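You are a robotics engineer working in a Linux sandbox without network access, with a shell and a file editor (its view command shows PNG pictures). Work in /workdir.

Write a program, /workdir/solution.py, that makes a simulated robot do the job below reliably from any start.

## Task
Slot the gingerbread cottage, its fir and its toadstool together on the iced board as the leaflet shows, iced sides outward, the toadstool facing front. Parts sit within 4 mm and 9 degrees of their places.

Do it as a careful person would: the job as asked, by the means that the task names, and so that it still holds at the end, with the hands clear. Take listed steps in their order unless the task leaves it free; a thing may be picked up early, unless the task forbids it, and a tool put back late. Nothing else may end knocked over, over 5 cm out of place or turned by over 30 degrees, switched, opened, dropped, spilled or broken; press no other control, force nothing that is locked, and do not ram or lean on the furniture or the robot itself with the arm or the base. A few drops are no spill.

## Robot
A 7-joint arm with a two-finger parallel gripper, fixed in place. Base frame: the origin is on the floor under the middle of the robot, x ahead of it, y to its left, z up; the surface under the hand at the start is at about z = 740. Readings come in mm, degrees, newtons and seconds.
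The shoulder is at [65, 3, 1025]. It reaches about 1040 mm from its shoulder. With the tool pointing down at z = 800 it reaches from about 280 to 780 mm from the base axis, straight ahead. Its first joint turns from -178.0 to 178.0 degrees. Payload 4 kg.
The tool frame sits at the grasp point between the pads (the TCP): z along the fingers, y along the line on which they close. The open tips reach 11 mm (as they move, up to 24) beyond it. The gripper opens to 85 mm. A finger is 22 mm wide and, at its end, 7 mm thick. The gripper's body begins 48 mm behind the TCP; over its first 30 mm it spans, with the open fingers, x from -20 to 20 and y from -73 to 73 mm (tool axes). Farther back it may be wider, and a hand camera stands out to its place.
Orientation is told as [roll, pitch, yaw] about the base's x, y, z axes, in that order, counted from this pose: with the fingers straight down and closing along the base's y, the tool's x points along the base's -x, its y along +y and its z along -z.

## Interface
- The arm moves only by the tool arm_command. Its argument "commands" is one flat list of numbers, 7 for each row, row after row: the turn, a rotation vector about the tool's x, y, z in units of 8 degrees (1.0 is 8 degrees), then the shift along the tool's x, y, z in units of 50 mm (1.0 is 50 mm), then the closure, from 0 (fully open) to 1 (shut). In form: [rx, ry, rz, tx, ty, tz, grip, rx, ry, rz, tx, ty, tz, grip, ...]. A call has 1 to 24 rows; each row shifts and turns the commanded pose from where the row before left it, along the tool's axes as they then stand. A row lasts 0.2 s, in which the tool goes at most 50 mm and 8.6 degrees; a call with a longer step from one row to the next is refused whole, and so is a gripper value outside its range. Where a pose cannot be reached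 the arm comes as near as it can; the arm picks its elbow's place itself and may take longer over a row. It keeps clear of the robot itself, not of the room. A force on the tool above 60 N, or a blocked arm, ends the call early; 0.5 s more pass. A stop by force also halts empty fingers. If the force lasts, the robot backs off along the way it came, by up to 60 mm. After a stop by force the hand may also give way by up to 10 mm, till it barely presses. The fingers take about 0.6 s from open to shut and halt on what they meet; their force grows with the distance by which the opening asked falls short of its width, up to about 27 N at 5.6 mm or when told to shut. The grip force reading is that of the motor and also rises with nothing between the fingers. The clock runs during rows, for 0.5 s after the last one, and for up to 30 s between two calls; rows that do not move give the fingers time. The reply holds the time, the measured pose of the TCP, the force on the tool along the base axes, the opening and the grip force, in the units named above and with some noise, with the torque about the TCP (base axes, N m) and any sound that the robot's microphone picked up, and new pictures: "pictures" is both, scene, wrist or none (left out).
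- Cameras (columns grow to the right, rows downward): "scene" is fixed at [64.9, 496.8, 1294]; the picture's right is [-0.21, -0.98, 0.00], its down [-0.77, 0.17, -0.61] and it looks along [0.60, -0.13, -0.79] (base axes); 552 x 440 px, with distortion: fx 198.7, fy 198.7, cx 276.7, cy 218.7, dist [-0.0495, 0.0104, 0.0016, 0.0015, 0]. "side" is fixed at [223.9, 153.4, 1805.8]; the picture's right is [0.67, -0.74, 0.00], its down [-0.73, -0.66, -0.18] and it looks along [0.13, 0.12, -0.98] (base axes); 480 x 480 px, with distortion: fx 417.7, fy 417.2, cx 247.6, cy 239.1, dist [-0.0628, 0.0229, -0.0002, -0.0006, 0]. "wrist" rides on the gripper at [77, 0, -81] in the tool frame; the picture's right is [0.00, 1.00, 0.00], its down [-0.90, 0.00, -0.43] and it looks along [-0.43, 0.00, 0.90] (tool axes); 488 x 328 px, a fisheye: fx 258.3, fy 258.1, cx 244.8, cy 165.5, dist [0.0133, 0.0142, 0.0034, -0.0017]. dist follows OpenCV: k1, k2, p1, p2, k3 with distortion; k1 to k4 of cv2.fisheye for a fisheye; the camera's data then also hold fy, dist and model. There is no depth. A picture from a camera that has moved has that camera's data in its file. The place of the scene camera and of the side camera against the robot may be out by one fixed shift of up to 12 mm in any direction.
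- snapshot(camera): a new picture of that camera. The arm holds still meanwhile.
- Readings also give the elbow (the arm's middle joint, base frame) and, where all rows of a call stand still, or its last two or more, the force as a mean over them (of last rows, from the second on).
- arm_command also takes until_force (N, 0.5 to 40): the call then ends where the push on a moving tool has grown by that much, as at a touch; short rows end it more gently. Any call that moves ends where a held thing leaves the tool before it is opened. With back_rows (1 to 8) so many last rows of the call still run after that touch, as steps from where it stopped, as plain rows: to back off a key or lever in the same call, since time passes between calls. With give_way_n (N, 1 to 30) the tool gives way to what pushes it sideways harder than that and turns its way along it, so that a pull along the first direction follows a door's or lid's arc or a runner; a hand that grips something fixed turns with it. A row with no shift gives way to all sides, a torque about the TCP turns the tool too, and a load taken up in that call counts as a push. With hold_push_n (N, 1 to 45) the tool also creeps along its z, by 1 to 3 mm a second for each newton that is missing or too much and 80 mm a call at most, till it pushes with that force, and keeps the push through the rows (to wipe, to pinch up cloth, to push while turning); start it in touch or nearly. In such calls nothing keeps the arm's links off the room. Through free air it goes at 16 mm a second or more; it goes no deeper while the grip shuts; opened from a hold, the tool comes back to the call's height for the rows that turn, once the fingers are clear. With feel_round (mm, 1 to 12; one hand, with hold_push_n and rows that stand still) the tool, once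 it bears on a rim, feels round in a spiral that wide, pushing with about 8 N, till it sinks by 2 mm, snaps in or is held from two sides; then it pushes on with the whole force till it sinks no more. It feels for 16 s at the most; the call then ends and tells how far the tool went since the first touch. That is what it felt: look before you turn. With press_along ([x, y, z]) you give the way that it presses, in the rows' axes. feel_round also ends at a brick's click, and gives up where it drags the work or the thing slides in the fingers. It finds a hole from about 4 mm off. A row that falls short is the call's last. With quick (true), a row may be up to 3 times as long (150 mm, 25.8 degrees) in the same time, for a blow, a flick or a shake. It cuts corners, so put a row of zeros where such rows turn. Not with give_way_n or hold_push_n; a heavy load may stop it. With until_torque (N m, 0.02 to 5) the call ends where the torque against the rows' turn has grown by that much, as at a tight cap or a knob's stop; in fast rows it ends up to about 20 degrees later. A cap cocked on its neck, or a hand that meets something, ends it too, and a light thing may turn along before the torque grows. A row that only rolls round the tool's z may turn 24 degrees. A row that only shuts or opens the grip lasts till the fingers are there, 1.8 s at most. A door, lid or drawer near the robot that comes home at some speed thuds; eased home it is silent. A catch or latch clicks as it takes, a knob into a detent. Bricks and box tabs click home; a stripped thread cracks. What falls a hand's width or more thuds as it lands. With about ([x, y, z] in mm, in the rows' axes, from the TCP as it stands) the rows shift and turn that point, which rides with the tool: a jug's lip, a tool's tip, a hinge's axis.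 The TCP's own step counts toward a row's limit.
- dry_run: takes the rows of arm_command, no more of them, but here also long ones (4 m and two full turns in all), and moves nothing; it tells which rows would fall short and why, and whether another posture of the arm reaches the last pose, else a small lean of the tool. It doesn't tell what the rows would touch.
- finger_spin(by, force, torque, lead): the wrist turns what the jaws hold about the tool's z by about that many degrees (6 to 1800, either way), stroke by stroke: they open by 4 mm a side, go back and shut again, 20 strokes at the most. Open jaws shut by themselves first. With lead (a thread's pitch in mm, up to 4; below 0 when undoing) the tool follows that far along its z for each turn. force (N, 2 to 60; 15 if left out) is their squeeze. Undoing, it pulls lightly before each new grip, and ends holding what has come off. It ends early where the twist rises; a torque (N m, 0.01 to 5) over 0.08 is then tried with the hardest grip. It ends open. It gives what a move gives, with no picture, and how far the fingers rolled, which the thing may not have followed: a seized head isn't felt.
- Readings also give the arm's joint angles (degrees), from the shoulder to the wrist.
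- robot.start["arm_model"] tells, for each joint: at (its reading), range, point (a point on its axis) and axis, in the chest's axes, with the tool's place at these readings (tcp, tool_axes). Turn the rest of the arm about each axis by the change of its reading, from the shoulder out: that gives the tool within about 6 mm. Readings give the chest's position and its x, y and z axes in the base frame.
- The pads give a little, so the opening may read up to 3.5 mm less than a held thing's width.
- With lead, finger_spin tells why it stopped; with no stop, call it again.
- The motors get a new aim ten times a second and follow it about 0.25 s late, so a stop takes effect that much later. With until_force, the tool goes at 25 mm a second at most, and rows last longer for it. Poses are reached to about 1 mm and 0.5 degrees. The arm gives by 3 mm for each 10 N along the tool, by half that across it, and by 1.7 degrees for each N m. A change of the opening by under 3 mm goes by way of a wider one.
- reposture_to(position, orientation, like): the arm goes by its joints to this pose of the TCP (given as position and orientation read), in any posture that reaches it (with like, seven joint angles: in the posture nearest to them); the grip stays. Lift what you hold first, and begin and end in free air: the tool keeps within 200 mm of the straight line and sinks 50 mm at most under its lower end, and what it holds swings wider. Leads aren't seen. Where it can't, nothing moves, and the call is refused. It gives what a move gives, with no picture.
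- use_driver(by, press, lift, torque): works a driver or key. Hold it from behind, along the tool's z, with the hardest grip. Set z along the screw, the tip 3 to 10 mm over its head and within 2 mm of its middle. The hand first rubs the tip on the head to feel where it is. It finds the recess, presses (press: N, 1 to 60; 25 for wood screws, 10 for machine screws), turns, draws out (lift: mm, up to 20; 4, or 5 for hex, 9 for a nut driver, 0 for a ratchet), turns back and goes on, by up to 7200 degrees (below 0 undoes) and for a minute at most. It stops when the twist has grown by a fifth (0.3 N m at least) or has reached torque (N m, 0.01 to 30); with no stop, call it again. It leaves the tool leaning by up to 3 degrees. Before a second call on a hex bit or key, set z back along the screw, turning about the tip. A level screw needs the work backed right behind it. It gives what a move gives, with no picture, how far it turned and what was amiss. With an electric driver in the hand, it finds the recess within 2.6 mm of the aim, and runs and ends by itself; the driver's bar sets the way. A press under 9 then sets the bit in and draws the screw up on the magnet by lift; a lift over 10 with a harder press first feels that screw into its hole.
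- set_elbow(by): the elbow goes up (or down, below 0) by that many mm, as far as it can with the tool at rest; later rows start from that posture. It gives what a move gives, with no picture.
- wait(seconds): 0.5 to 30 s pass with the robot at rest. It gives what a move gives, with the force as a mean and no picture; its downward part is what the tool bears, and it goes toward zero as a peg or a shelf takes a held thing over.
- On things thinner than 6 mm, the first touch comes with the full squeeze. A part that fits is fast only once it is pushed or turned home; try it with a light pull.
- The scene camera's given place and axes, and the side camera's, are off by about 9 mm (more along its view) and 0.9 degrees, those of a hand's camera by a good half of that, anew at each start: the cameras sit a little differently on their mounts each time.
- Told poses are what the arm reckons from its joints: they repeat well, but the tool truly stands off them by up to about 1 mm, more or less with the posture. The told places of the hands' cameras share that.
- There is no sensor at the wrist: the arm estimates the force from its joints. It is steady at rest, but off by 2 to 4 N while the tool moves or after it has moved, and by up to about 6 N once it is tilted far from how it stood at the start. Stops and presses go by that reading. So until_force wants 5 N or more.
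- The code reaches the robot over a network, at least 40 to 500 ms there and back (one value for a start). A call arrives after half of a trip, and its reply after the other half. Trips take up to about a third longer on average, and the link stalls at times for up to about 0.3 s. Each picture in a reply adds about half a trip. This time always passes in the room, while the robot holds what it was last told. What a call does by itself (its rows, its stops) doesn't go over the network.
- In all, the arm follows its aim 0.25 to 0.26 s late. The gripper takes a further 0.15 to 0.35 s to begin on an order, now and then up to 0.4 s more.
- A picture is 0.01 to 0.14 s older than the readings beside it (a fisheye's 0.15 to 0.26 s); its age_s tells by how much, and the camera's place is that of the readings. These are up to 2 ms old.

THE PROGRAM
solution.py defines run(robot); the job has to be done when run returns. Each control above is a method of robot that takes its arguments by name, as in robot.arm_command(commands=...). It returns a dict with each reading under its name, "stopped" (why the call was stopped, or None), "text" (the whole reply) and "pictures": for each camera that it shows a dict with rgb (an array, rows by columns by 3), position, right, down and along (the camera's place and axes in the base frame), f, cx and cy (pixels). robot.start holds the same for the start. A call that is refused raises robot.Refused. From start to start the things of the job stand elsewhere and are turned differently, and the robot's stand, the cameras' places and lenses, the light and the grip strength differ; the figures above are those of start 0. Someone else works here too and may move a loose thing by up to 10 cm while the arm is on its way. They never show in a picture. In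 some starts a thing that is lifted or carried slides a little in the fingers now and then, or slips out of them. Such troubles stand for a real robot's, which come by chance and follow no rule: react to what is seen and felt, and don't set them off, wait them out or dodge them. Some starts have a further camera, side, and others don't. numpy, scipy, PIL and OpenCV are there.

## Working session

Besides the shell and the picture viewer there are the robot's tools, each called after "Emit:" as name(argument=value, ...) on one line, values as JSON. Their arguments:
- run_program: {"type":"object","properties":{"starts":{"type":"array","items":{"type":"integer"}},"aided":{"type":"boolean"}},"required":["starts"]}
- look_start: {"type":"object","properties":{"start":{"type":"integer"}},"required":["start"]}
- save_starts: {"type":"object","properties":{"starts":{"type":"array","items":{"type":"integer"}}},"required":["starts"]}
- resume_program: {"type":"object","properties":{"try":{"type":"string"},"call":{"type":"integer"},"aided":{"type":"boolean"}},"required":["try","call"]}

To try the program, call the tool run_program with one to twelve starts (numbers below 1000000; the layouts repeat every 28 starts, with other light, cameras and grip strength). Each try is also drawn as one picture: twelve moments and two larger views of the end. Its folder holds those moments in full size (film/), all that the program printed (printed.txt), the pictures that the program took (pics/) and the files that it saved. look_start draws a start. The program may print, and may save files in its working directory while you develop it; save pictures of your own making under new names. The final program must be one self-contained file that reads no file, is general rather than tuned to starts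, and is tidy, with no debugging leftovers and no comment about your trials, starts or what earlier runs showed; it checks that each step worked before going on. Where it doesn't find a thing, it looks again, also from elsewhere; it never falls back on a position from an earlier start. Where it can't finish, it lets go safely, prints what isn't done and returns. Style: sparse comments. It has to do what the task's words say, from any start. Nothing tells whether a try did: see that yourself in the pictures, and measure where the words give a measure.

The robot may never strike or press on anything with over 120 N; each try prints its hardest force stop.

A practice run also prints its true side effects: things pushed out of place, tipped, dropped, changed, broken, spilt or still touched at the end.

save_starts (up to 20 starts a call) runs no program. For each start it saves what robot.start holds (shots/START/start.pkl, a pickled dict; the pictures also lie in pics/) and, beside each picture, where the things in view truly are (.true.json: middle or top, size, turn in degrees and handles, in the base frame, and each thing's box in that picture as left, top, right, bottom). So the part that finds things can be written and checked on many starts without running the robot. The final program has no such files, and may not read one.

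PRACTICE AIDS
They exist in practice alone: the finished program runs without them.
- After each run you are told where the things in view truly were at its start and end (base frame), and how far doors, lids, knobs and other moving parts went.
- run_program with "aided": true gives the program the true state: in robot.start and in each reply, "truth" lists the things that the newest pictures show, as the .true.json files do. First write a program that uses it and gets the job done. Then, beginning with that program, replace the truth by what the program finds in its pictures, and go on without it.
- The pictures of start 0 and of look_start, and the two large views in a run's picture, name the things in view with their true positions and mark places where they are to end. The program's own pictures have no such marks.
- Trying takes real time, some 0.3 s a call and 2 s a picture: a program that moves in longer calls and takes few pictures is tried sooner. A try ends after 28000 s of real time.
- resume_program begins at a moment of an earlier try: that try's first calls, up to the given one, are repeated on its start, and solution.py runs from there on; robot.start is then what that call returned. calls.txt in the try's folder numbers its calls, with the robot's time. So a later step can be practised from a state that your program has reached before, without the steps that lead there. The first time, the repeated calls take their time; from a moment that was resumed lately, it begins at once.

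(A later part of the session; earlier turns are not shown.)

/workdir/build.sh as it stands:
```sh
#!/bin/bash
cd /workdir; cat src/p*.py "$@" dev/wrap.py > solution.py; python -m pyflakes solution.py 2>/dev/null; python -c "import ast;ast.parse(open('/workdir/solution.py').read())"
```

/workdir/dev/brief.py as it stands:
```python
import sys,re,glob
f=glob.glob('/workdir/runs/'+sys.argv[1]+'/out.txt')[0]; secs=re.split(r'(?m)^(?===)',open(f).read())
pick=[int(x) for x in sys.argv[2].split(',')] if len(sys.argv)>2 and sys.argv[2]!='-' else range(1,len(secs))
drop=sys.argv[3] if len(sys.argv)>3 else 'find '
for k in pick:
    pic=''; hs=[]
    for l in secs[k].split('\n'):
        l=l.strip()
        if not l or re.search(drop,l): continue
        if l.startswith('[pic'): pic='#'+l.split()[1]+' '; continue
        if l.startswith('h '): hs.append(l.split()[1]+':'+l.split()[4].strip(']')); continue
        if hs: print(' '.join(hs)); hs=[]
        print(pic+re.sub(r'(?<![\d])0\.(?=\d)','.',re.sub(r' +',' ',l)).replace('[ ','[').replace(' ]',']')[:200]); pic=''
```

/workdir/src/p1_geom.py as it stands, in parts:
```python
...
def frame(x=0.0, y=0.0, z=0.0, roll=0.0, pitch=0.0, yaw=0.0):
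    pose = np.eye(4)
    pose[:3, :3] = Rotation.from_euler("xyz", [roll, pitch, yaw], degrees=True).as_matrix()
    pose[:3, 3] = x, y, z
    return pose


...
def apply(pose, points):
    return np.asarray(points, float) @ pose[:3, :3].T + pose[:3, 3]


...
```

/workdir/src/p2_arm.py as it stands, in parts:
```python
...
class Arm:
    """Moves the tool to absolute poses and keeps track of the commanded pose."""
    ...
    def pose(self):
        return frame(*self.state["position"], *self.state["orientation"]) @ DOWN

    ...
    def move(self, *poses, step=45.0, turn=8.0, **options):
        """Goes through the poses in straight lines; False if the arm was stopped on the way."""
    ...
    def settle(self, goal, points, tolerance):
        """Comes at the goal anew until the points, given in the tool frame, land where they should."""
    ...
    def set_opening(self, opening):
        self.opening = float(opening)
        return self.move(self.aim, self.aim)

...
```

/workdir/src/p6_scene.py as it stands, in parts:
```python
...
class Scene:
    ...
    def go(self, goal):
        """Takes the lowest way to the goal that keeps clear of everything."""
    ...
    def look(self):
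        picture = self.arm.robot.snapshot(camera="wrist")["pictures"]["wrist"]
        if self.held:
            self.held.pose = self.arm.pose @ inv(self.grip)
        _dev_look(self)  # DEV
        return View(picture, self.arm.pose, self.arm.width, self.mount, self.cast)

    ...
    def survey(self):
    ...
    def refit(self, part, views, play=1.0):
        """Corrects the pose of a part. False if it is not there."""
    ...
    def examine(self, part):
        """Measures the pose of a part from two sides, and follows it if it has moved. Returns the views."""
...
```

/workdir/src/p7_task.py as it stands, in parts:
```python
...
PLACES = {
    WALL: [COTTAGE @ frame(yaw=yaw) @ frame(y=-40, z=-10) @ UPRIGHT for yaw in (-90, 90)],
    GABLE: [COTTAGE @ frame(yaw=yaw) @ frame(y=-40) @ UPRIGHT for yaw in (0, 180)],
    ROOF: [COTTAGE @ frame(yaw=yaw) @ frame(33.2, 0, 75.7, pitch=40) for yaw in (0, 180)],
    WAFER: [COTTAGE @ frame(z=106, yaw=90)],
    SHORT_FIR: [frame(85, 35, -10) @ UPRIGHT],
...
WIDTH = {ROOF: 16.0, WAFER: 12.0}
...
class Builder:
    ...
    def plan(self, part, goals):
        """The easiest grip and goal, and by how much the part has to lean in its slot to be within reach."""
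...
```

```bash
cd /workdir; python dev/brief.py 016_start0 2,3,5,6; ls runs/ | tail -30; cat dev/e_grip2.py; cat dev/e_grip.py
```

```text
== wall call 93
#32 base long rack .84 [-1.2 -.1 .09 0. .03 .02]
refit wall 2 .92 [-.1 .49 -.4 -.21 .12 -.08]
plan 2.4 lean 0 0 pick [86.26 473.51 821.91 -123.63 .13 -.12] put [43.5 451.78 817.88 -8.25 .1 -.26]
#33 refit wall 1 .94 [-.09 -.11 -0. .11 .04 -.09]
refit wall 3 .93 [.05 -.01 -.08 .04 -.06 .04]
settle 3 [-.26 -.55 .05] [-.06 .19 .34]
#34 squeeze 6.4 6.7 2.7 3.0
offset [-.06 -.09 -.48 .12 .29 .13] force [-1.0, -.3, 1.0]
#35 gauge .89 [0. .04 .01 .02 -0. .26] 6.7 2.6
wide .87 [-.44 .02 1.1 .06 -.58 .18]
#36 gauge .93 [-.03 .1 0. -.07 -0. .05] 6.7 2.5
wide .96 [-.68 .07 .49 -.04 .12 -.04]
base board .94 [-.13 -.27 .09 -.05 .05 .05]
#37 base board .94 [-.01 -.17 .04 -.03 .07 .02]
settle 9 [.55 -.17 -.25] [.55 -.12 .06]
12.0:-0.3 10.5:0.1 9.0:-0.2 7.5:-0.2 6.0:0.9 4.5:0.9 3.0:0.2 1.8:1.2 0.5:2.1
#40 base board .96 [.09 .26 -.05 0. .05 .03]
refit wall 2 .55 [1.29 2.12 .59 .21 -.86 1.89]
refit wall 2 .86 [1.77 4.27 -.08 -.14 .2 4.04]
RESULT wall [4.24 4.05] [1.77 4.27 -.08 -.14 .2 4.04]
== gable call 139
#42 base long rack .81 [.28 .09 .01 -.01 -0. -.03]
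refit gable 2 .82 [-.27 .58 -.77 -.09 .11 .12]
plan .0 lean 0 0 pick [83.23 515.93 840.24 59.48 -.26 -.13] put [47.42 498.31 846.4 -102.07 -.1 -.3]
#43 refit gable 1 .92 [.38 -.05 -.16 -.19 -.1 -.13]
refit gable 3 .88 [-.39 .49 .06 -0. .04 .06]
settle 1 [.17 -.05 -.03] [.21 .42 .01]
#44 squeeze 6.4 6.7 .5 .7
squeeze 6.4 6.7 2.4 2.1
offset [-.29 -.19 -.28 -.15 .15 .01] force [-.9, .4, 1.1]
#45 gauge .91 [-.01 .26 0. -.12 -0. -.01] 6.7 2.1
wide .9 [-.53 .16 .86 -.15 .63 .07]
#46 gauge .93 [-.02 -.03 0. .28 -0. -.02] 6.7 1.9
wide .97 [-.27 -.06 1.39 .25 .08 -.04]
base board .93 [.2 .08 .29 .03 .04 .06]
#47 base board .96 [-.41 .02 .03 .03 .01 -.09]
settle 7 [-.49 .05 -.84] [-.48 .07 -.69]
32.0:-0.2 30.5:-0.4 29.0:-0.2 27.5:0.2 26.0:0.7 24.5:-0.1 23.0:0.1 20.8:-0.1 18.5:0.0 16.2:0.2 14.0:0.6 11.8:1.0 9.5:0.7 7.2:1.3 5.0:1.2 2.8:0.7 0.5:0.5
#50 base board .94 [.4 -.29 -.21 .01 -.04 0.]
refit gable 2 .85 [-1.03 -.51 -.76 .12 -.19 -.09]
RESULT gable [1.27 .24] [-1.03 -.51 -.76 .12 -.19 -.09]
== roof panel call 262
#65 refit roof panel 2 .85 [-.66 -.12 .48 -.31 -1.64 -.33]
plan 2.9 lean 0 0 pick [27.44 436.59 775.12 -64.22 -7.27 -4.32] put [54.51 473.34 858.12 70.65 -28.39 9.54]
#66 refit roof panel 1 .98 [.81 .07 -.7 .07 .68 .38]
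refit roof panel 3 .91 [-.15 -.02 .13 .06 .78 -.12]
settle 1 [-.39 -.25 -.97] [-.26 -.13 -.23]
#67 squeeze 15.4 16.4 2.0 1.2
squeeze 15.4 16.4 2.5 2.3
offset [.32 .34 .29 .21 -.19 -.07] force [-2.1, .3, .2]
#68 gauge .96 [-.58 -.01 .99 -.4 -.38 .16] 16.4 2.4
wide .96 [-.66 .01 1.11 -.38 -.3 .17]
#69 gauge .89 [-.23 .01 .14 -.18 .34 -.13] 16.4 2.3
wide .9 [-.25 .01 .15 -.18 .37 -.13]
base board .98 [-.09 .13 -.01 .01 -.03 .04]
#70 base board 1.0 [-.05 .16 .07 .01 -.04 0.]
settle 2 [-.18 .31 -.61] [-.01 .34 0.]
10.0:0.4 8.5:0.4 7.0:-0.4 5.5:-0.8 4.0:0.7 2.5:0.3 0.5:-0.7
#73 base board .95 [-.04 .01 -.25 -.01 .04 .02]
refit roof panel 2 .88 [-.63 -.57 -.17 .57 -1.2 -.65]
RESULT roof panel [.87 1.48] [-.63 -.57 -.17 .57 -1.2 -.65]
== roof panel call 301
#75 refit roof panel 2 .8 [.25 -.27 -.53 -.23 -.58 -.44]
plan 2.9 lean 0 1 pick [29.75 585.43 775.34 -71.06 -8.43 -3.47] put [42.2 450.01 857.76 -96.77 29.84 -3.93]
#76 refit roof panel 1 .95 [1.3 .74 -.65 -0. .23 .49]
refit roof panel 3 .83 [-.69 .04 .06 -.36 .43 -.44]
settle 2 [.6 .18 -.05] [.79 .27 .44]
#77 !! call 312 arm_command ['heard: crash'] None
!! call 313 arm_command ['stopped in row 1: the held thing left the tool; the commanded pose is now the measured one'] stopped in row 1: the held thing left the tool; the commanded pose is now the mea
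squeeze 15.4 16.0 .7 .1
squeeze 15.4 15.1 .0 .2
squeeze 15.35 15.1 .1 .2
squeeze 15.35 15.1 .0 .1
squeeze 15.3 15.1 .2 .0
squeeze 15.3 15.1 .1 .2
squeeze 15.25 15.1 .0 .0
squeeze 15.2 15.1 .4 .1
Traceback (most recent call last):
File "solution.py", line 1178, in run
try: _run(_R)
~~~~^^^^
File "solution.py", line 1147, in run
builder.build()
~~~~~~~~~~~~~^^
File "solution.py", line 1142, in build
self.fit_part(shape)
~~~~~~~~~~~~~^^^^^^^
File "solution.py", line 1129, in fit_part
key, turn = self.pick(part, goals)
~~~~~~~~~^^^^^^^^^^^^^
File "solution.py", line 1038, in pick
raise Trouble(f"the fingers got no hold of the {part.shape.name}")
<run_path>.Trouble: the fingers got no hold of the roof panel
cpu 40 pics 78
003_start1
004_start6
005_start6
006_start6
007_start6
008_start6
009_start6
010_start6
011_start29
011_start35
011_start36
011_start40
011_start43
011_start47
011_start49
011_start53
012_start6
013_start0
013_start1
013_start6
013_start8
014_start6
014_start8
015_start1
015_start6
015_start9
016_start0
016_start6
016_start8
016_start9
def run(robot):
    b=Builder(robot); arm,scene=b.arm,b.scene; scene.survey()
    parts=[t for t in scene.things if t.shape in WIDTH]
    for k,part in enumerate(parts):
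        views=scene.examine(part); W=WIDTH[part.shape]
        grip,lean,key,turn=b.plan(part,{0:scene.board.pose@PLACES[part.shape][0]})
        arm.opening=W+13; scene.go(part.pose@grip@frame(z=-30)); scene.refit(part,views+[scene.look()],.5)
        tool=part.pose@grip; arm.settle(tool@frame(z=-30),apply(inv(grip),part.shape.samples[0]),.4); arm.move(tool,tool,step=10); scene.look()
        o=[]
        for w in np.repeat(np.arange(W+.2,W-5,-.3),4):
            arm.set_opening(W+13); arm.move(arm.aim,arm.aim); arm.heard.clear()
            arm.set_opening(w)
            arm.note(robot.wait(seconds=.5))
            o.append('%.1f:%.1f/%.1f'%(w,arm.width,arm.state['grip_force']))
            if 'crash' in arm.heard: o.append('X'); break
        print('EXP',part.shape.name,round(angle(tool[:3,2],-UP)),*o)
        arm.set_opening(W+13); arm.move(tool@frame(z=-60)); scene.things.remove(part); arm.opening=85
def run(robot):
    b=Builder(robot); arm,scene=b.arm,b.scene; scene.survey()
    parts=[t for t in scene.things if t.shape in PINCH]
    off=int(abs(robot.start['position'][0]*10))%7
    for k,part in enumerate(parts):
        views=scene.examine(part)
        grip,lean,key,turn=b.plan(part,{0:scene.board.pose@PLACES[part.shape][0]})
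        arm.opening=20; scene.go(part.pose@grip@frame(z=-45)); scene.refit(part,views+[scene.look()],.5)
        tool=part.pose@grip; arm.settle(tool@frame(z=-45),apply(inv(grip),part.shape.samples[0]),.4); arm.move(tool,tool,step=10)
        proto=['20','14','10.5','ramp','30','rampslow','20m'][(k+off)%7]; o=[]
        for w in np.repeat(np.arange(6.6,3.5,-.2),2):
            arm.set_opening({'ramp':20,'rampslow':12,'20m':20}.get(proto) or float(proto)); arm.move(arm.aim,arm.aim); t=arm.state['time']; arm.heard.clear()
            if proto[0]=='r' or proto=='20m':
                W=np.linspace(arm.opening,w,{'ramp':5,'rampslow':14,'20m':2}[proto])[1:]
                arm.note(robot.arm_command(commands=[float(x) for i,v in enumerate(np.r_[W,[w]*(4+len(W)%2)]) for x in (0,0,0,.004*(-1)**i,0,0,1-v/85)])); arm.opening=w
            else: arm.set_opening(w)
            t=arm.state['time']-t; arm.note(robot.wait(seconds=.5))
            o.append('%.1f:%.1f/%.1f'%(w,arm.width,arm.state['grip_force']))
            if 'crash' in arm.heard: o.append('X'); break
        print('EXP',proto,part.shape.name,*o)
        arm.set_opening(20); arm.move(tool@frame(z=-60)); scene.things.remove(part); arm.opening=85
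```

```bash
cd /workdir; ls runs/016_start0 runs/016_start0/film; sed -n 305,316p runs/016_start0/calls.log; cat dev/show.py dev/lib.py
```

```text
runs/016_start0:
calls.log
calls.txt
film
film.png
looks.json
out.txt
pics
pics.json
printed.txt
solution.py

runs/016_start0/film:
00_0s.png
01_24s.png
02_53s.png
03_92s.png
04_121s.png
05_151s.png
06_189s.png
07_235s.png
08_295s.png
09_349s.png
10_434s.png
11_514s.png
179 arm_command 3 300.8 [397.5, 366.2, 862.7] [-0.1, 0.0, 125.3] [0.0, 1.1, 0.2] 6.7 2.8 [39.1, 37.1, -13.1, 91.1, 10.0, 52.8, -110.3] 
T 179 [-0.06 -0.43 -0.09  0.06  0.04  0.01]
180 arm_command 3 302.0 [397.6, 366.4, 861.1] [-0.1, 0.0, 125.3] [-0.6, 0.5, 0.6] 6.7 2.0 [39.1, 37.3, -13.0, 91.2, 10.0, 52.5, -110.3] 
T 180 [ 0.04 -0.23  0.56  0.06  0.04  0.01]
181 arm_command 3 303.3 [397.5, 366.2, 859.0] [-0.1, 0.0, 125.3] [-1.2, 0.6, 1.0] 6.7 2.4 [39.1, 37.5, -13.0, 91.3, 10.0, 52.2, -110.4] 
T 181 [-0.06 -0.43  0.71  0.06  0.04  0.01]
182 arm_command 3 304.5 [397.7, 366.4, 855.9] [-0.1, 0.0, 125.3] [-1.2, 1.8, 0.7] 6.7 2.2 [39.2, 37.7, -12.9, 91.4, 10.1, 51.8, -110.4] 
T 182 [ 0.14 -0.23 -0.14  0.06  0.04  0.01]
183 arm_command 3 305.7 [397.8, 366.7, 853.8] [-0.1, 0.0, 125.3] [-0.6, 0.6, 1.3] 6.7 1.9 [39.2, 37.9, -12.8, 91.6, 10.1, 51.5, -110.4] 
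T 183 [0.24 0.07 0.01 0.06 0.04 0.01]
184 arm_command 3 306.9 [397.6, 366.5, 851.8] [-0.1, 0.0, 125.3] [-0.6, 0.5, 1.2] 6.7 1.9 [39.2, 38.1, -12.8, 91.7, 10.2, 51.2, -110.5] 
T 184 [ 0.04 -0.13  0.26  0.06  0.04  0.01]
from lib import *
import argparse
ap=argparse.ArgumentParser(); ap.add_argument('run'); ap.add_argument('k',nargs='+',type=int); ap.add_argument('-c',type=int,default=2); ap.add_argument('-s',type=float,default=1.6); ap.add_argument('--crop',default=''); ap.add_argument('-n',action='store_true')
a=ap.parse_args(); V=load2(a.run)
save([draw(V[k],[] if a.n else V[k].things,a.s,mask=not a.n,crop=[int(x) for x in a.crop.split(',')] if a.crop else None,label=k) for k in a.k],a.c)
import glob,json,pickle,os,sys
for f in sorted(glob.glob('/workdir/src/p*.py')): exec(compile(open(f).read(),f,'exec'))
from PIL import Image
np.set_printoptions(suppress=True,precision=2,linewidth=200)
def load(d,mount=None):
    mount=np.zeros(6) if mount is None else mount
    P=json.load(open(d+'/pics.json')); F=sorted(glob.glob(d+'/pics/*_wrist.png'),key=lambda f:int(os.path.basename(f).split('_')[0]))[1:]
    V=[]; cast=np.zeros(2)
    for p,f in zip(P,F):
        j=json.load(open(f[:-3]+'json')); j['rgb']=np.array(Image.open(f).convert('RGB'))
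        v=View(j,frame(*p['position'],*p['orientation'])@DOWN,p['width'],mount,cast); v.meta=p; V.append(v)
    cast[:]=table_tint(V[:8])
    return V,mount
NAMES={'iced cottage board':BOARD,'gingerbread wall':WALL,'gingerbread gable':GABLE,'gingerbread roof panel':ROOF,'wafer roll':WAFER,'toadstool biscuit':TOADSTOOL,'short fir biscuit':SHORT_FIR,'pointed fir biscuit':POINTED_FIR,'long biscuit rack':LONG_RACK,'short biscuit rack':SHORT_RACK,'cottage leaflet':LEAFLET}
def from_truth(T):
    out=[]
    for t in T:
        s=NAMES.get(t['name']); x,y,z=t['centre']; a=t['yaw']
        if s is None: continue
        if s is BOARD: p=frame(x,y,756,yaw=a)
        elif s is ROOF: p=frame(x,y,743.5,yaw=a)
        elif s is WAFER: p=frame(x,y,z,yaw=a)
        elif s is LEAFLET: p=frame(x,y,740,yaw=a)@frame(y=-96,roll=62)
        elif s in (LONG_RACK,SHORT_RACK): p=frame(x,y,740,yaw=a+90)@UPRIGHT
        else: p=frame(x,y,750,yaw=a)@UPRIGHT
        out.append(Thing(s,p))
    return out
def draw(v,things,s=2,mask=True,crop=None,label=''):
    im=cv2.resize(v.rgb,None,fx=s,fy=s,interpolation=cv2.INTER_CUBIC)
    if mask:
        c,_=cv2.findContours(cv2.resize(v.clear,None,fx=s,fy=s,interpolation=cv2.INTER_NEAREST),cv2.RETR_LIST,cv2.CHAIN_APPROX_NONE); cv2.drawContours(im,c,-1,(255,0,255),1)
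    for t in things:
        for p in Edges(t,v,things,2).pixels: cv2.circle(im,tuple(np.round((p+.5)*s-.5).astype(int).tolist()),1 if s>=2 else 0,(0,255,255) if t.shape is not BOARD else (0,0,255),-1)
    if crop: im=im[int(crop[1]*s):int(crop[3]*s),int(crop[0]*s):int(crop[2]*s)]
    im=np.ascontiguousarray(im[::-1,::-1]); cv2.putText(im,str(label),(3,12),0,.45,(255,255,0))
    return im
def save(ims,c=3,f='/tmp/m.png'):
    h=max(i.shape[0] for i in ims);w=max(i.shape[1] for i in ims);c=min(c,len(ims))
    M=np.zeros((h*((len(ims)+c-1)//c),w*c,3),np.uint8)
    for k,i in enumerate(ims): M[k//c*h:k//c*h+i.shape[0],k%c*w:k%c*w+i.shape[1]]=i
    Image.fromarray(M).save(f)
SH={s.name:s for s in NAMES.values()}
def load2(d):
    d=glob.glob('/workdir/runs/'+d)[0] if not os.path.exists(d) else d
    L=json.load(open(d+'/looks.json')); V,m=load(d,np.array(L[-1]['mount']))
    for v,l in zip(V,L):
        v.things=[Thing(SH[n],np.array(p)) for n,p,h in l['things']]; v.held=next((t for t,x in zip(v.things,l['things']) if x[2]),None)
    return V
```

```bash
cd /workdir; grep -h EXP runs/015_*/out.txt | cut -c1-520; echo; grep -h EXP runs/014_*/out.txt runs/013_start0/out.txt runs/013_start6/out.txt| cut -c1-330; grep -E '^(309|310|311|312|313) ' runs/016_start0/calls.log
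```

```text
EXP roof panel 10 16.2:16.4/0.8 16.2:16.4/0.1 16.2:16.4/0.1 16.2:16.4/0.0 15.9:16.4/2.7 15.9:16.4/0.8 15.9:16.4/0.6 15.9:16.4/0.1 15.6:16.4/3.2 15.6:16.4/1.2 15.6:16.4/3.4 15.6:16.4/1.1 15.3:16.4/2.8 15.3:16.4/3.8 15.3:16.4/4.0 15.3:16.4/4.4 15.0:16.4/3.9 15.0:16.4/3.5 15.0:16.4/4.1 15.0:16.4/4.2 14.7:16.4/3.8 14.7:16.4/4.4 14.7:16.4/4.1 14.7:16.4/3.9 14.4:16.4/7.0 14.4:16.4/4.7 14.4:16.4/6.1 14.4:16.4/4.2 14.1:16.4/7.3 14.1:16.4/7.8 14.1:16.4/5.2 14.1:16.4/7.6 13.8:16.4/7.9 13.8:16.4/8.4 13.8:16.4/8.4 13.8:16.4/8.
EXP roof panel 10 16.2:16.4/1.1 16.2:16.4/0.3 16.2:16.4/0.0 16.2:16.4/0.0 15.9:16.4/2.4 15.9:16.4/0.6 15.9:16.4/0.7 15.9:16.4/3.4 15.6:16.4/0.9 15.6:16.4/3.0 15.6:16.4/0.5 15.6:16.4/3.0 15.3:16.4/3.8 15.3:16.4/4.1 15.3:16.4/3.9 15.3:16.4/4.1 15.0:16.4/4.2 15.0:16.4/4.4 15.0:16.4/4.4 15.0:16.4/4.0 14.7:16.4/4.2 14.7:16.4/3.8 14.7:16.4/4.0 14.7:16.4/4.0 14.4:16.4/6.9 14.4:16.4/4.8 14.4:16.4/5.2 14.4:16.4/7.4 14.1:16.4/7.6 14.1:16.4/7.6 14.1:16.4/8.7 14.1:16.4/5.1 13.8:16.4/7.3 13.8:16.4/7.8 13.8:16.4/8.6 13.8:16.4/8.
EXP wafer roll 1 12.2:12.0/0.3 12.2:12.0/0.1 12.2:12.0/0.1 12.2:12.0/0.0 11.9:12.0/0.0 11.9:12.4/0.0 11.9:12.4/0.0 11.9:12.4/0.1 11.6:12.0/2.6 11.6:12.0/0.3 11.6:12.0/3.0 11.6:12.4/0.6 11.3:12.0/3.2 11.3:12.4/3.9 11.3:12.4/3.8 11.3:12.4/3.9 11.0:12.4/4.1 11.0:12.4/3.9 11.0:12.4/4.4 11.0:12.4/4.0 10.7:12.4/4.2 10.7:12.4/3.7 10.7:12.0/3.8 10.7:12.0/3.8 10.4:12.0/14.3 10.4:12.0/5.4 10.4:12.0/3.9 10.4:12.0/15.3 10.1:12.4/5.6 10.1:12.0/8.5 10.1:12.0/9.8 10.1:12.4/5.3 9.8:12.0/7.9 9.8:12.0/9.2 9.8:12.0/9.9 9.8:12.0/9.6 9
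EXP roof panel 10 16.2:16.3/0.3 16.2:16.3/0.1 16.2:16.3/0.1 16.2:16.3/0.1 15.9:16.3/2.2 15.9:16.3/0.1 15.9:16.3/2.7 15.9:16.3/1.1 15.6:16.3/2.3 15.6:16.3/3.7 15.6:16.3/0.8 15.6:16.3/3.0 15.3:16.3/3.0 15.3:16.3/3.6 15.3:16.3/4.0 15.3:16.3/3.5 15.0:14.8/0.0 X
EXP roof panel 11 16.2:16.3/1.9 16.2:16.3/0.5 16.2:16.3/0.2 16.2:16.3/0.1 15.9:16.3/2.3 15.9:16.3/0.7 15.9:16.3/2.2 15.9:16.3/0.6 15.6:16.3/2.5 15.6:16.3/3.3 15.6:16.3/1.2 15.6:16.3/3.0 15.3:16.3/3.3 15.3:16.3/3.6 15.3:16.3/3.2 15.3:16.3/3.5 15.0:14.8/0.0 X
EXP wafer roll 0 12.2:12.4/0.0 12.2:12.4/0.0 12.2:12.4/0.1 12.2:12.4/0.0 11.9:12.4/1.7 11.9:12.1/1.0 11.9:12.1/0.1 11.9:12.1/0.2 11.6:12.1/2.7 11.6:12.1/0.2 11.6:12.1/2.4 11.6:12.1/0.7 11.3:12.1/2.8 11.3:12.1/3.1 11.3:12.4/3.2 11.3:12.1/3.5 11.0:12.4/3.6 11.0:12.1/3.5 11.0:12.4/3.5 11.0:12.1/4.0 10.7:12.1/13.7 10.7:12.1/5.2 10.7:12.1/14.0 10.7:12.1/4.8 10.4:12.1/14.2 10.4:12.1/14.1 10.4:12.1/14.3 10.4:12.1/14.9 10.1:12.1/14.2 10.1:12.1/14.9 10.1:12.1/14.5 10.1:12.1/14.2 9.8:12.1/9.7 9.8:12.1/9.0 9.8:12.4/15.0 9.8:1
EXP roof panel 9 16.2:16.8/0.1 16.2:16.8/0.0 16.2:16.8/0.1 16.2:16.8/0.0 15.9:16.3/1.7 15.9:16.3/0.4 15.9:16.3/0.1 15.9:16.3/0.0 15.6:16.3/2.2 15.6:16.3/0.2 15.6:16.3/2.3 15.6:16.3/0.7 15.3:16.3/2.7 15.3:16.3/2.2 15.3:16.3/2.8 15.3:16.3/3.3 15.0:16.3/2.5 15.0:16.3/3.2 15.0:16.3/2.6 15.0:16.3/3.3 14.7:16.3/3.0 14.7:16.3/3.1 14.7:16.3/2.8 14.7:16.3/3.3 14.4:16.3/5.0 14.4:16.3/3.3 14.4:16.3/5.8 14.4:16.3/3.7 14.1:16.3/5.2 14.1:16.3/5.7 14.1:16.3/6.0 14.1:16.3/6.0 13.8:16.3/6.3 13.8:16.3/6.3 13.8:16.3/6.0 13.8:16.3/6.5
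EXP roof panel 10 16.2:16.3/1.0 16.2:16.3/0.3 16.2:16.3/0.4 16.2:16.3/0.1 15.9:16.3/0.1 15.9:16.3/0.0 15.9:16.3/0.1 15.9:16.3/0.1 15.6:16.3/2.4 15.6:16.3/0.8 15.6:16.3/1.9 15.6:16.3/0.9 15.3:16.3/2.6 15.3:16.3/3.2 15.3:16.3/3.2 15.3:16.3/3.3 15.0:16.3/3.0 15.0:16.3/3.0 15.0:16.3/3.5 15.0:16.3/3.3 14.7:16.3/2.5 14.7:16.3/2.9 14.7:16.3/2.9 14.7:16.3/3.4 14.4:16.3/5.2 14.4:16.3/4.6 14.4:16.3/5.8 14.4:16.3/3.8 14.1:16.3/5.6 14.1:16.3/5.8 14.1:16.3/5.9 14.1:16.3/6.2 13.8:16.3/6.4 13.8:16.3/6.3 13.8:16.3/5.7 13.8:16.3/6.
EXP wafer roll 1 12.2:12.5/0.4 12.2:12.5/0.1 12.2:12.5/0.2 12.2:12.5/0.0 11.9:12.5/0.1 11.9:12.5/0.1 11.9:12.5/0.0 11.9:12.5/0.0 11.6:12.5/2.6 11.6:12.5/2.9 11.6:12.5/0.1 11.6:12.5/2.8 11.3:12.5/3.6 11.3:12.5/3.1 11.3:12.5/2.9 11.3:12.5/3.1 11.0:12.5/3.2 11.0:12.5/3.1 11.0:12.5/3.0 11.0:12.5/2.2 10.7:12.5/2.9 10.7:12.5/3.3 10.7:12.5/3.0 10.7:12.5/3.1 10.4:12.5/5.7 10.4:12.5/5.5 10.4:12.5/6.5 10.4:12.5/6.6 10.1:12.5/6.2 10.1:12.5/6.0 10.1:12.5/6.1 10.1:12.5/6.5 9.8:12.5/6.1 9.8:12.5/6.7 9.8:12.5/6.3 9.8:12.5/6.4 9.5

EXP 20m pointed fir 6.6:6.7/0.0 6.6:6.7/2.1 6.4:6.7/2.5 6.4:6.7/2.9 6.2:6.7/3.3 6.2:6.7/3.3 6.0:6.7/3.1 6.0:6.7/3.2 5.8:6.7/2.8 5.8:6.7/2.8 5.6:6.7/22.3 X
EXP 20 short fir 6.6:7.6/0.0 6.6:6.7/0.1 6.4:6.7/2.6 6.4:6.7/2.5 6.2:6.7/2.4 6.2:6.7/3.1 6.0:6.7/2.7 6.0:6.7/2.6 5.8:8.4/10.8 X
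EXP 14 toadstool 6.6:7.6/0.1 6.6:7.1/0.0 6.4:6.7/1.2 6.4:6.7/2.3 6.2:6.7/2.9 6.2:6.7/2.3 6.0:6.7/2.8 6.0:6.7/2.6 5.8:6.7/23.1 5.8:6.7/22.5 5.6:6.7/5.8 5.6:6.7/23.1 5.4:6.7/6.1 5.4:6.7/23.0 5.2:6.7/6.1 5.2:6.7/22.9 5.0:6.7/23.4 5.0:6.7/23.5 4.8:6.7/23.7 4.8:6.7/23.4 4.6:6.7/23.5 4.6:6.7/23.3 4.4:6.7/24.3 4.4:6.7/22.9 4.2:6.7/23.7
EXP 10.5 gable 6.6:7.1/2.0 6.6:7.1/0.4 6.4:6.7/0.6 6.4:6.7/0.3 6.2:6.7/2.1 6.2:6.7/2.5 6.0:6.7/2.5 6.0:6.7/2.9 5.8:6.7/5.9 5.8:6.7/2.7 5.6:7.1/20.7 X
EXP ramp gable 6.6:6.7/1.4 6.6:6.7/1.4 6.4:6.7/3.5 6.4:6.7/1.2 6.2:6.7/1.9 6.2:6.7/1.1 6.0:6.7/1.7 6.0:6.7/3.9 5.8:6.7/22.5 X
EXP 30 wall 6.6:6.7/1.3 6.6:6.7/2.1 6.4:6.7/2.8 6.4:6.7/3.1 6.2:6.7/2.4 6.2:6.7/3.1 6.0:6.7/3.2 6.0:6.7/2.8 5.8:6.7/3.1 5.8:6.7/3.2 5.6:6.7/23.5 X
EXP rampslow wall 6.6:7.1/0.1 6.6:7.1/0.0 6.4:7.1/0.0 6.4:6.7/0.9 6.2:6.7/1.0 6.2:7.1/0.1 6.0:7.1/0.1 X
EXP 20m pointed fir 6.6:6.8/3.6 6.6:7.7/0.0 6.4:7.1/0.1 6.4:6.8/1.4 6.2:6.8/3.5 6.2:6.8/4.0 6.0:6.8/4.7 6.0:6.8/4.5 5.8:6.8/4.7 5.8:6.8/4.8 5.6:6.8/4.9 5.6:6.8/4.0 5.4:8.3/13.8 X
EXP 20 short fir 6.6:7.1/0.0 6.6:6.8/2.1 6.4:6.8/3.6 6.4:6.8/3.8 6.2:6.8/3.8 6.2:6.8/3.6 6.0:6.8/4.2 6.0:6.8/3.9 5.8:8.0/9.0 X
EXP 14 toadstool 6.6:6.8/0.0 6.6:6.8/3.1 6.4:6.8/4.1 6.4:6.8/4.2 6.2:6.8/4.1 6.2:6.8/4.4 6.0:6.8/4.0 6.0:6.8/4.6 5.8:6.8/3.6 5.8:6.8/4.3 5.6:10.0/19.6 X
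EXP 10.5 wall 6.6:6.8/0.6 6.6:6.8/0.3 6.4:6.8/3.0 6.4:6.8/0.6 6.2:6.8/3.8 6.2:6.8/3.0 6.0:6.8/3.9 6.0:6.8/4.2 5.8:6.8/4.1 5.8:6.8/3.8 5.6:6.8/6.1 5.6:6.8/5.3 5.4:6.8/7.0 5.4:6.8/6.3 5.2:6.8/32.6 X
EXP ramp wall 6.6:7.1/0.1 6.6:7.1/0.1 6.4:7.1/0.8 6.4:6.8/2.0 6.2:6.8/3.5 6.2:7.1/0.0 6.0:6.8/1.9 6.0:6.8/2.0 5.8:6.8/31.7 X
EXP 30 gable 6.6:7.1/0.8 6.6:7.1/2.8 6.4:6.8/3.8 6.4:6.8/4.2 6.2:6.8/4.2 6.2:6.8/4.8 6.0:6.8/4.4 6.0:6.8/4.4 5.8:6.8/4.5 5.8:6.8/4.5 5.6:6.8/4.6 5.6:6.8/4.5 5.4:6.8/33.0 X
EXP rampslow gable 6.6:7.1/0.4 6.6:7.7/0.0 6.4:7.1/0.0 6.4:7.7/0.1 6.2:7.1/0.1 6.2:6.8/2.1 6.0:6.8/3.5 6.0:6.8/1.1 5.8:6.8/31.1 X
309 arm_command 5 481.8 [563.1, 292.9, 804.2] [-0.7, 9.8, 138.7] [-0.5, 1.5, 0.0] 28.8 0.1 [31.8, 49.0, -6.1, 79.0, 18.2, 50.6, -88.3] 
310 arm_command 4 483.8 [567.3, 290.5, 774.1] [-0.7, 9.8, 138.7] [-1.3, 0.9, 0.1] 28.8 0.1 [31.7, 51.9, -5.3, 79.5, 18.6, 47.3, -88.6] 
311 snapshot 0 
312 arm_command 2 486.2 [567.3, 290.5, 774.3] [-0.7, 9.8, 138.7] [-1.3, 1.2, 0.3] 16.0 0.7 [31.7, 51.8, -5.3, 79.5, 18.6, 47.3, -88.6] ['heard: crash']
313 arm_command 1 487.0 [567.3, 290.5, 774.4] [-0.7, 9.8, 138.7] [-1.2, 1.2, -0.1] 16.0 0.1 [31.7, 51.8, -5.3, 79.5, 18.6, 47.3, -88.6] ['stopped in row 1: the held thing left the tool; the commanded pose is now the measured one']
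```

```bash
cd /workdir; grep -h EXP runs/015_*/out.txt | cut -c480-1200; cd dev; python show.py 016_start0 67 77 -c 2 -s 3 --crop 140,120,350,328
```

```text
 13.8:16.4/8.4 13.8:16.4/8.4 13.8:16.4/8.6 13.5:16.4/8.3 13.5:16.4/8.3 13.5:16.4/8.5 13.5:16.4/7.6 13.2:16.4/8.3 13.2:16.4/8.1 13.2:16.4/8.1 13.2:16.4/7.7 12.9:16.4/11.7 12.9:16.4/11.7 12.9:16.4/11.4 12.9:16.4/11.9 12.6:16.4/12.4 12.6:16.4/12.0 12.6:16.4/12.7 12.6:16.4/12.9 12.3:16.4/12.4 12.3:16.4/12.3 12.3:16.4/12.7 12.3:16.4/12.1 12.0:16.4/16.1 12.0:16.4/16.6 12.0:16.4/15.4 12.0:16.4/15.9 11.7:16.4/16.6 11.7:16.4/16.8 11.7:16.4/16.9 11.7:16.4/16.5 11.4:16.4/16.5 11.4:16.4/16.5 11.4:16.4/16.8 11.4:16.4/16.9 11.1:16.4/20.2 11.1:16.4/20.2 11.1:16.4/20.1 11.1:16.4/20.2
 13.8:16.4/7.8 13.8:16.4/8.6 13.8:16.4/8.7 13.5:16.4/8.7 13.5:16.4/8.2 13.5:16.4/7.8 13.5:16.4/7.9 13.2:16.4/8.4 13.2:16.4/8.4 13.2:16.4/8.8 13.2:16.4/8.1 12.9:16.4/11.6 12.9:16.4/12.4 12.9:16.4/12.3 12.9:16.4/12.5 12.6:16.4/12.4 12.6:16.4/12.7 12.6:16.4/12.2 12.6:16.4/12.2 12.3:16.4/12.1 12.3:16.4/12.4 12.3:16.4/11.7 12.3:16.4/11.7 12.0:16.4/16.4 12.0:16.4/16.5 12.0:16.4/16.5 12.0:16.4/16.3 11.7:16.4/15.8 11.7:16.4/16.6 11.7:16.4/16.7 11.7:16.4/16.8 11.4:16.4/16.8 11.4:16.4/16.3 11.4:16.4/16.7 11.4:16.4/16.7 11.1:19.5/33.0 X
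 9.8:12.0/9.2 9.8:12.0/9.9 9.8:12.0/9.6 9.5:12.0/9.6 9.5:12.0/9.7 9.5:12.0/9.8 9.5:12.0/10.1 9.2:12.0/9.6 9.2:12.0/10.1 9.2:12.0/10.2 9.2:12.0/9.6 8.9:12.0/16.4 8.9:12.0/11.4 8.9:12.0/10.4 8.9:12.0/17.2 8.6:12.0/11.8 8.6:12.0/17.2 8.6:12.0/11.2 8.6:12.0/17.3 8.3:12.0/16.8 8.3:12.0/17.6 8.3:12.0/17.0 8.3:12.0/17.7 8.0:12.0/18.0 8.0:12.0/17.1 8.0:12.0/17.8 8.0:12.0/17.0 7.7:6.7/0.0 X


12.1/9.7 9.8:12.1/9.0 9.8:12.4/15.0 9.8:12.1/9.9 9.5:12.1/15.8 9.5:12.1/15.2 9.5:12.1/14.9 9.5:12.1/15.7 9.2:12.1/15.3 9.2:12.1/15.8 9.2:12.1/15.4 9.2:12.1/15.0 8.9:12.1/14.8 8.9:12.1/15.4 8.9:12.4/14.5 8.9:12.4/13.8 8.6:12.1/16.4 8.6:12.1/16.3 8.6:12.4/16.3 8.6:12.4/16.4 8.3:12.4/16.8 8.3:12.4/16.4 8.3:12.1/16.5 8.3:8.3/0.1 X
13.8:16.3/6.3 13.8:16.3/6.0 13.8:16.3/6.5 13.5:16.3/6.1 13.5:16.3/6.5 13.5:16.3/6.5 13.5:16.3/5.7 13.2:16.3/8.6 13.2:16.3/6.8 13.2:16.3/8.7 13.2:16.3/8.5 12.9:16.3/9.2 12.9:16.3/9.2 12.9:16.3/9.3 12.9:16.3/8.5 12.6:16.3/9.3 12.6:16.3/9.1 12.6:16.3/9.6 12.6:16.3/8.7 12.3:16.3/11.4 12.3:16.3/9.2 12.3:16.3/11.8 12.3:16.3/9.0 12.0:16.3/11.7 12.0:16.3/11.6 12.0:16.3/12.0 12.0:16.3/11.4 11.7:16.3/11.6 11.7:16.3/12.4 11.7:16.3/12.1 11.7:16.3/12.4 11.4:16.3/12.0 11.4:16.3/11.8 11.4:16.3/12.0 11.4:16.3/12.7 11.1:16.3/15.1 11.1:16.3/14.7 11.1:16.3/15.0 11.1:16.3/15.1
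 13.8:16.3/6.3 13.8:16.3/5.7 13.8:16.3/6.4 13.5:16.3/5.9 13.5:16.3/6.1 13.5:16.3/6.1 13.5:16.3/6.2 13.2:16.3/8.4 13.2:16.3/6.4 13.2:16.3/8.6 13.2:16.3/8.3 12.9:16.3/8.7 12.9:16.3/9.1 12.9:16.3/8.6 12.9:16.3/9.2 12.6:16.3/9.4 12.6:16.3/9.6 12.6:16.3/8.9 12.6:16.3/9.8 12.3:16.3/9.2 12.3:16.3/8.9 12.3:16.3/9.2 12.3:16.3/8.7 12.0:16.3/12.0 12.0:16.3/11.3 12.0:16.3/11.8 12.0:16.3/11.6 11.7:16.3/12.8 11.7:16.3/12.3 11.7:16.3/12.5 11.7:16.3/12.0 11.4:16.3/12.5 11.4:16.3/12.2 11.4:16.3/11.8 11.4:16.3/12.1 11.1:16.3/15.3 11.1:16.3/15.3 11.1:16.3/15.0 11.1:16.3/15.2
.8:12.5/6.7 9.8:12.5/6.3 9.8:12.5/6.4 9.5:12.5/6.0 9.5:12.5/6.3 9.5:12.5/6.6 9.5:12.5/6.2 9.2:12.5/11.8 9.2:12.5/12.3 9.2:12.5/7.3 9.2:12.5/12.0 8.9:12.5/11.5 8.9:12.5/12.1 8.9:12.5/11.7 8.9:12.5/12.2 8.6:12.5/12.0 8.6:12.5/12.4 8.6:12.5/12.0 8.6:12.5/11.7 8.3:12.5/13.6 8.3:12.5/11.7 8.3:12.5/13.4 8.3:12.5/11.8 8.0:12.5/12.7 8.0:12.5/13.5 8.0:12.5/13.4 8.0:12.5/13.5 7.7:12.5/13.6 7.7:12.5/13.5 7.7:12.5/12.8 7.7:12.5/13.8 7.4:12.5/13.5 7.4:12.5/13.3 7.4:12.5/13.2 7.4:12.5/13.4 7.1:12.5/15.4 7.1:12.5/15.0 7.1:12.5/14.5 7.1:12.5/15.3
```

View /tmp/m.png

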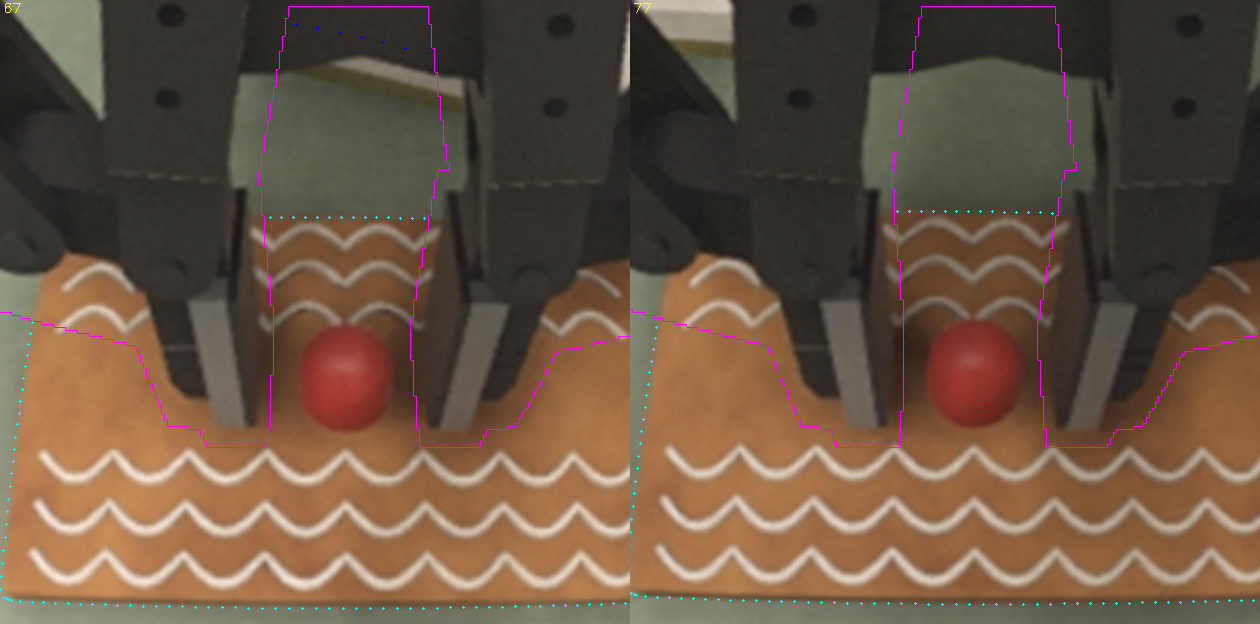

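```bash
cd /workdir; cat > dev/e_air.py <<'E'
def run(robot):
    arm=Arm(robot)
    for frm in (29,):
        for w in np.arange(17.5,13.4,-.2):
            o=[]
            for k in range(4):
                arm.set_opening(frm); a=arm.width; t=arm.state['time']
                arm.set_opening(w)
                o.append('%.1f>%.1f/%.1f'%(a,arm.width,arm.state['time']-t))
            print('EXP',frm,'%.1f'%w,*o)
    for frm in (85,60,40,33,31,30,28,27,26,25,24,23,22,21,20,19):
        o=[]
        for k in range(4):
            arm.set_opening(frm); a=arm.width; t=arm.state['time']
            arm.set_opening(15.4)
            o.append('%.1f>%.1f/%.1f'%(a,arm.width,arm.state['time']-t))
        print('EXP',frm,15.4,*o)
E
./build.sh dev/e_air.py
```

```text
(no output)
```

Emit:
run_program(starts=[6])

```text
start 6: the program ran to its end; ended at 479 s after 296 calls; force stops 0; side effects: none; picture: runs/017_start6/film.png
truly, at the start (base frame, mm): iced cottage board middle [503.0, 140.0, 748.0], turned 86.0 degrees; gingerbread wall middle [374.0, 484.0, 785.0], turned -89.0 degrees; gingerbread gable middle [474.0, 486.0, 799.0], turned -89.0 degrees; gingerbread roof panel middle [329.0, 36.0, 751.0], turned 15.0 degrees; gingerbread wall middle [424.0, 485.0, 785.0], turned -89.0 degrees; gingerbread gable middle [524.0, 487.0, 799.0], turned -89.0 degrees; gingerbread roof panel middle [622.0, -171.0, 751.0], turned 18.0 degrees; wafer roll middle [477.0, -85.0, 746.0], turned -167.0 degrees; toadstool biscuit middle [423.0, -169.0, 779.0], turned -101.0 degrees; short fir biscuit middle [473.0, -178.0, 787.0], turned -101.0 degrees; pointed fir biscuit middle [522.0, -187.0, 795.0], turned -101.0 degrees; short biscuit rack middle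 [448.0, -173.0, 750.0], turned -101.0 degrees; cottage leaflet middle [736.0, 210.0, 873.0], turned -90.0 degrees
truly, at the end (base frame, mm): iced cottage board middle [503.0, 140.0, 748.0], turned 86.0 degrees; gingerbread wall middle [374.0, 484.0, 785.0], turned -89.0 degrees; gingerbread gable middle [474.0, 486.0, 799.0], turned -89.0 degrees; gingerbread roof panel middle [329.0, 36.0, 751.0], turned 15.0 degrees; gingerbread wall middle [424.0, 485.0, 785.0], turned -89.0 degrees; gingerbread gable middle [524.0, 487.0, 799.0], turned -89.0 degrees; gingerbread roof panel middle [622.0, -171.0, 751.0], turned 18.0 degrees; wafer roll middle [477.0, -85.0, 746.0], turned -167.0 degrees; toadstool biscuit middle [423.0, -169.0, 779.0], turned -101.0 degrees; short fir biscuit middle [473.0, -178.0, 787.0], turned -101.0 degrees; pointed fir biscuit middle [522.0, -187.0, 795.0], turned -101.0 degrees; short biscuit rack middle [448.0, -173.0, 750.0], turned -101.0 degrees; cottage leaflet middle [736.0, 210.0, 873.0], turned -90.0 degrees
```

```bash
cd /workdir; cat runs/017*/out.txt
```

```text
EXP 29 17.5 29.2>17.2/1.6 29.2>17.2/1.5 29.2>17.2/1.6 29.2>17.2/1.6
EXP 29 17.3 29.2>17.2/1.5 29.2>17.2/1.4 29.2>17.2/1.6 29.2>17.2/1.6
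EXP 29 17.1 29.2>17.2/1.4 29.2>17.2/1.5 29.2>17.2/1.3 29.2>17.2/1.6
EXP 29 16.9 29.2>17.2/1.6 29.2>17.2/1.6 29.2>17.2/1.6 29.2>17.2/1.8
EXP 29 16.7 29.2>17.2/1.6 29.2>17.2/1.6 29.2>17.2/1.6 29.2>17.2/1.6
EXP 29 16.5 29.2>16.0/1.6 29.2>16.0/1.6 29.2>16.0/1.6 29.2>16.0/1.6
EXP 29 16.3 29.2>16.0/1.6 29.2>16.0/1.6 29.2>16.0/1.6 29.2>16.0/1.6
EXP 29 16.1 29.2>16.0/1.6 29.2>16.0/1.6 29.2>16.0/1.6 29.2>16.0/1.6
EXP 29 15.9 29.2>16.0/1.6 29.2>16.0/1.7 29.2>16.0/1.5 29.2>16.0/1.5
EXP 29 15.7 29.2>16.0/1.7 29.2>16.0/1.6 29.2>16.0/1.4 29.2>16.0/1.4
EXP 29 15.5 29.2>15.1/1.5 29.2>15.1/1.9 29.2>15.1/1.6 29.2>15.1/1.6
EXP 29 15.3 29.2>15.1/1.8 29.2>15.1/1.6 29.2>15.1/1.6 29.2>15.1/1.6
EXP 29 15.1 29.2>15.1/1.6 29.2>15.1/1.6 29.2>15.1/1.6 29.2>15.1/1.7
EXP 29 14.9 29.2>15.1/1.6 29.2>15.1/1.6 29.2>15.1/1.6 29.2>15.1/1.5
EXP 29 14.7 29.2>15.1/1.6 29.2>15.1/1.6 29.2>15.1/1.6 29.2>15.1/1.6
EXP 29 14.5 29.2>13.9/1.6 29.2>13.9/1.6 29.2>13.9/1.6 29.2>13.9/1.6
EXP 29 14.3 29.2>13.9/1.6 29.2>13.9/1.7 29.2>13.9/1.6 29.2>13.9/1.6
EXP 29 14.1 29.2>13.9/1.7 29.2>13.9/1.6 29.2>13.9/1.6 29.2>13.9/1.6
EXP 29 13.9 29.2>13.9/1.6 29.2>13.9/1.6 29.2>13.9/1.7 29.2>13.9/1.5
EXP 29 13.7 29.2>13.9/1.8 29.2>13.9/1.6 29.2>13.9/1.7 29.2>13.9/1.6
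EXP 29 13.5 29.2>13.3/1.6 29.2>13.3/1.6 29.2>13.3/1.6 29.2>13.3/1.8
EXP 85 15.4 85.2>15.6/1.9 84.8>15.6/2.0 85.2>15.6/2.1 84.8>15.1/2.2
EXP 60 15.4 59.7>15.6/2.4 60.9>15.1/2.0 60.4>15.6/2.0 60.9>15.1/1.7
EXP 40 15.4 40.5>15.1/1.6 40.5>15.1/1.5 40.5>15.1/1.8 40.5>15.1/1.6
EXP 33 15.4 33.2>15.1/1.6 33.2>15.1/1.6 33.2>15.1/1.6 33.2>15.1/1.5
EXP 31 15.4 31.3>15.1/1.6 31.3>15.1/1.6 31.3>15.1/1.6 31.3>15.1/1.6
EXP 30 15.4 30.4>15.1/1.6 30.4>15.1/1.6 30.4>15.1/1.6 30.4>15.1/1.6
EXP 28 15.4 28.4>15.1/1.6 28.4>15.1/1.6 28.4>15.1/1.5 28.4>15.1/1.6
EXP 27 15.4 27.2>15.1/1.6 27.2>15.1/1.5 27.2>15.1/1.6 27.2>15.1/1.6
EXP 26 15.4 26.4>15.1/1.6 26.4>15.1/1.4 26.4>15.1/1.5 26.4>15.1/1.6
EXP 25 15.4 25.2>15.1/1.8 25.2>15.1/1.6 25.2>15.1/1.6 25.2>15.1/1.8
EXP 24 15.4 24.5>15.1/1.6 24.5>15.1/1.6 24.5>15.1/1.6 24.5>15.1/1.6
EXP 23 15.4 23.1>15.1/1.4 23.1>15.1/1.4 23.1>15.1/1.7 23.1>15.1/1.7
EXP 22 15.4 22.4>15.1/1.4 22.4>15.1/1.4 22.4>15.1/1.6 22.4>15.1/1.9
EXP 21 15.4 21.2>15.1/1.6 21.2>15.1/1.6 21.2>15.1/1.6 21.2>15.1/1.9
EXP 20 15.4 20.4>15.1/1.6 20.4>15.1/1.6 20.4>15.1/1.5 20.4>15.1/1.4
EXP 19 15.4 19.2>15.1/1.2 19.2>15.1/1.2 19.2>15.1/1.7 19.2>15.1/1.7
cpu 1 pics 0
```

```bash
cd /workdir; cat > dev/e_grip3.py <<'E'
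def run(robot):
    b=Builder(robot); arm,scene=b.arm,b.scene; scene.survey()
    parts=[t for t in scene.things if t.shape in WIDTH][::-1]
    for k,part in enumerate(parts):
        views=scene.examine(part); W=WIDTH[part.shape]
        grip,lean,key,turn=b.plan(part,{0:scene.board.pose@PLACES[part.shape][0]})
        arm.opening=W+13; scene.go(part.pose@grip@frame(z=-30)); scene.refit(part,views+[scene.look()],.5)
        tool=part.pose@grip; arm.settle(tool@frame(z=-30),apply(inv(grip),part.shape.samples[0]),.4); arm.move(tool,tool,step=10); scene.look()
        arm.heard.clear()
        for extra in [(3,4,5,6,8,10,12,13,14,16,20,30),(3,4,5,6,8,10,12),(30,20,16,14,13)][k]:
            o=[]
            for w in np.repeat(W-np.array([.4,.7,1.0,1.3,1.6,2.0,2.4]),2):
                arm.set_opening(W+extra); arm.set_opening(w)
                o.append('%.1f:%.1f'%(W-w,arm.state['grip_force']))
                if 'crash' in arm.heard: o.append('X'); break
            print('EXP',part.shape.name,extra,*o)
            if 'crash' in arm.heard: break
        arm.set_opening(W+13); arm.move(tool@frame(z=-60)); scene.things.remove(part); arm.opening=85
E
./build.sh dev/e_grip3.py
```

```text
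(no output)
```

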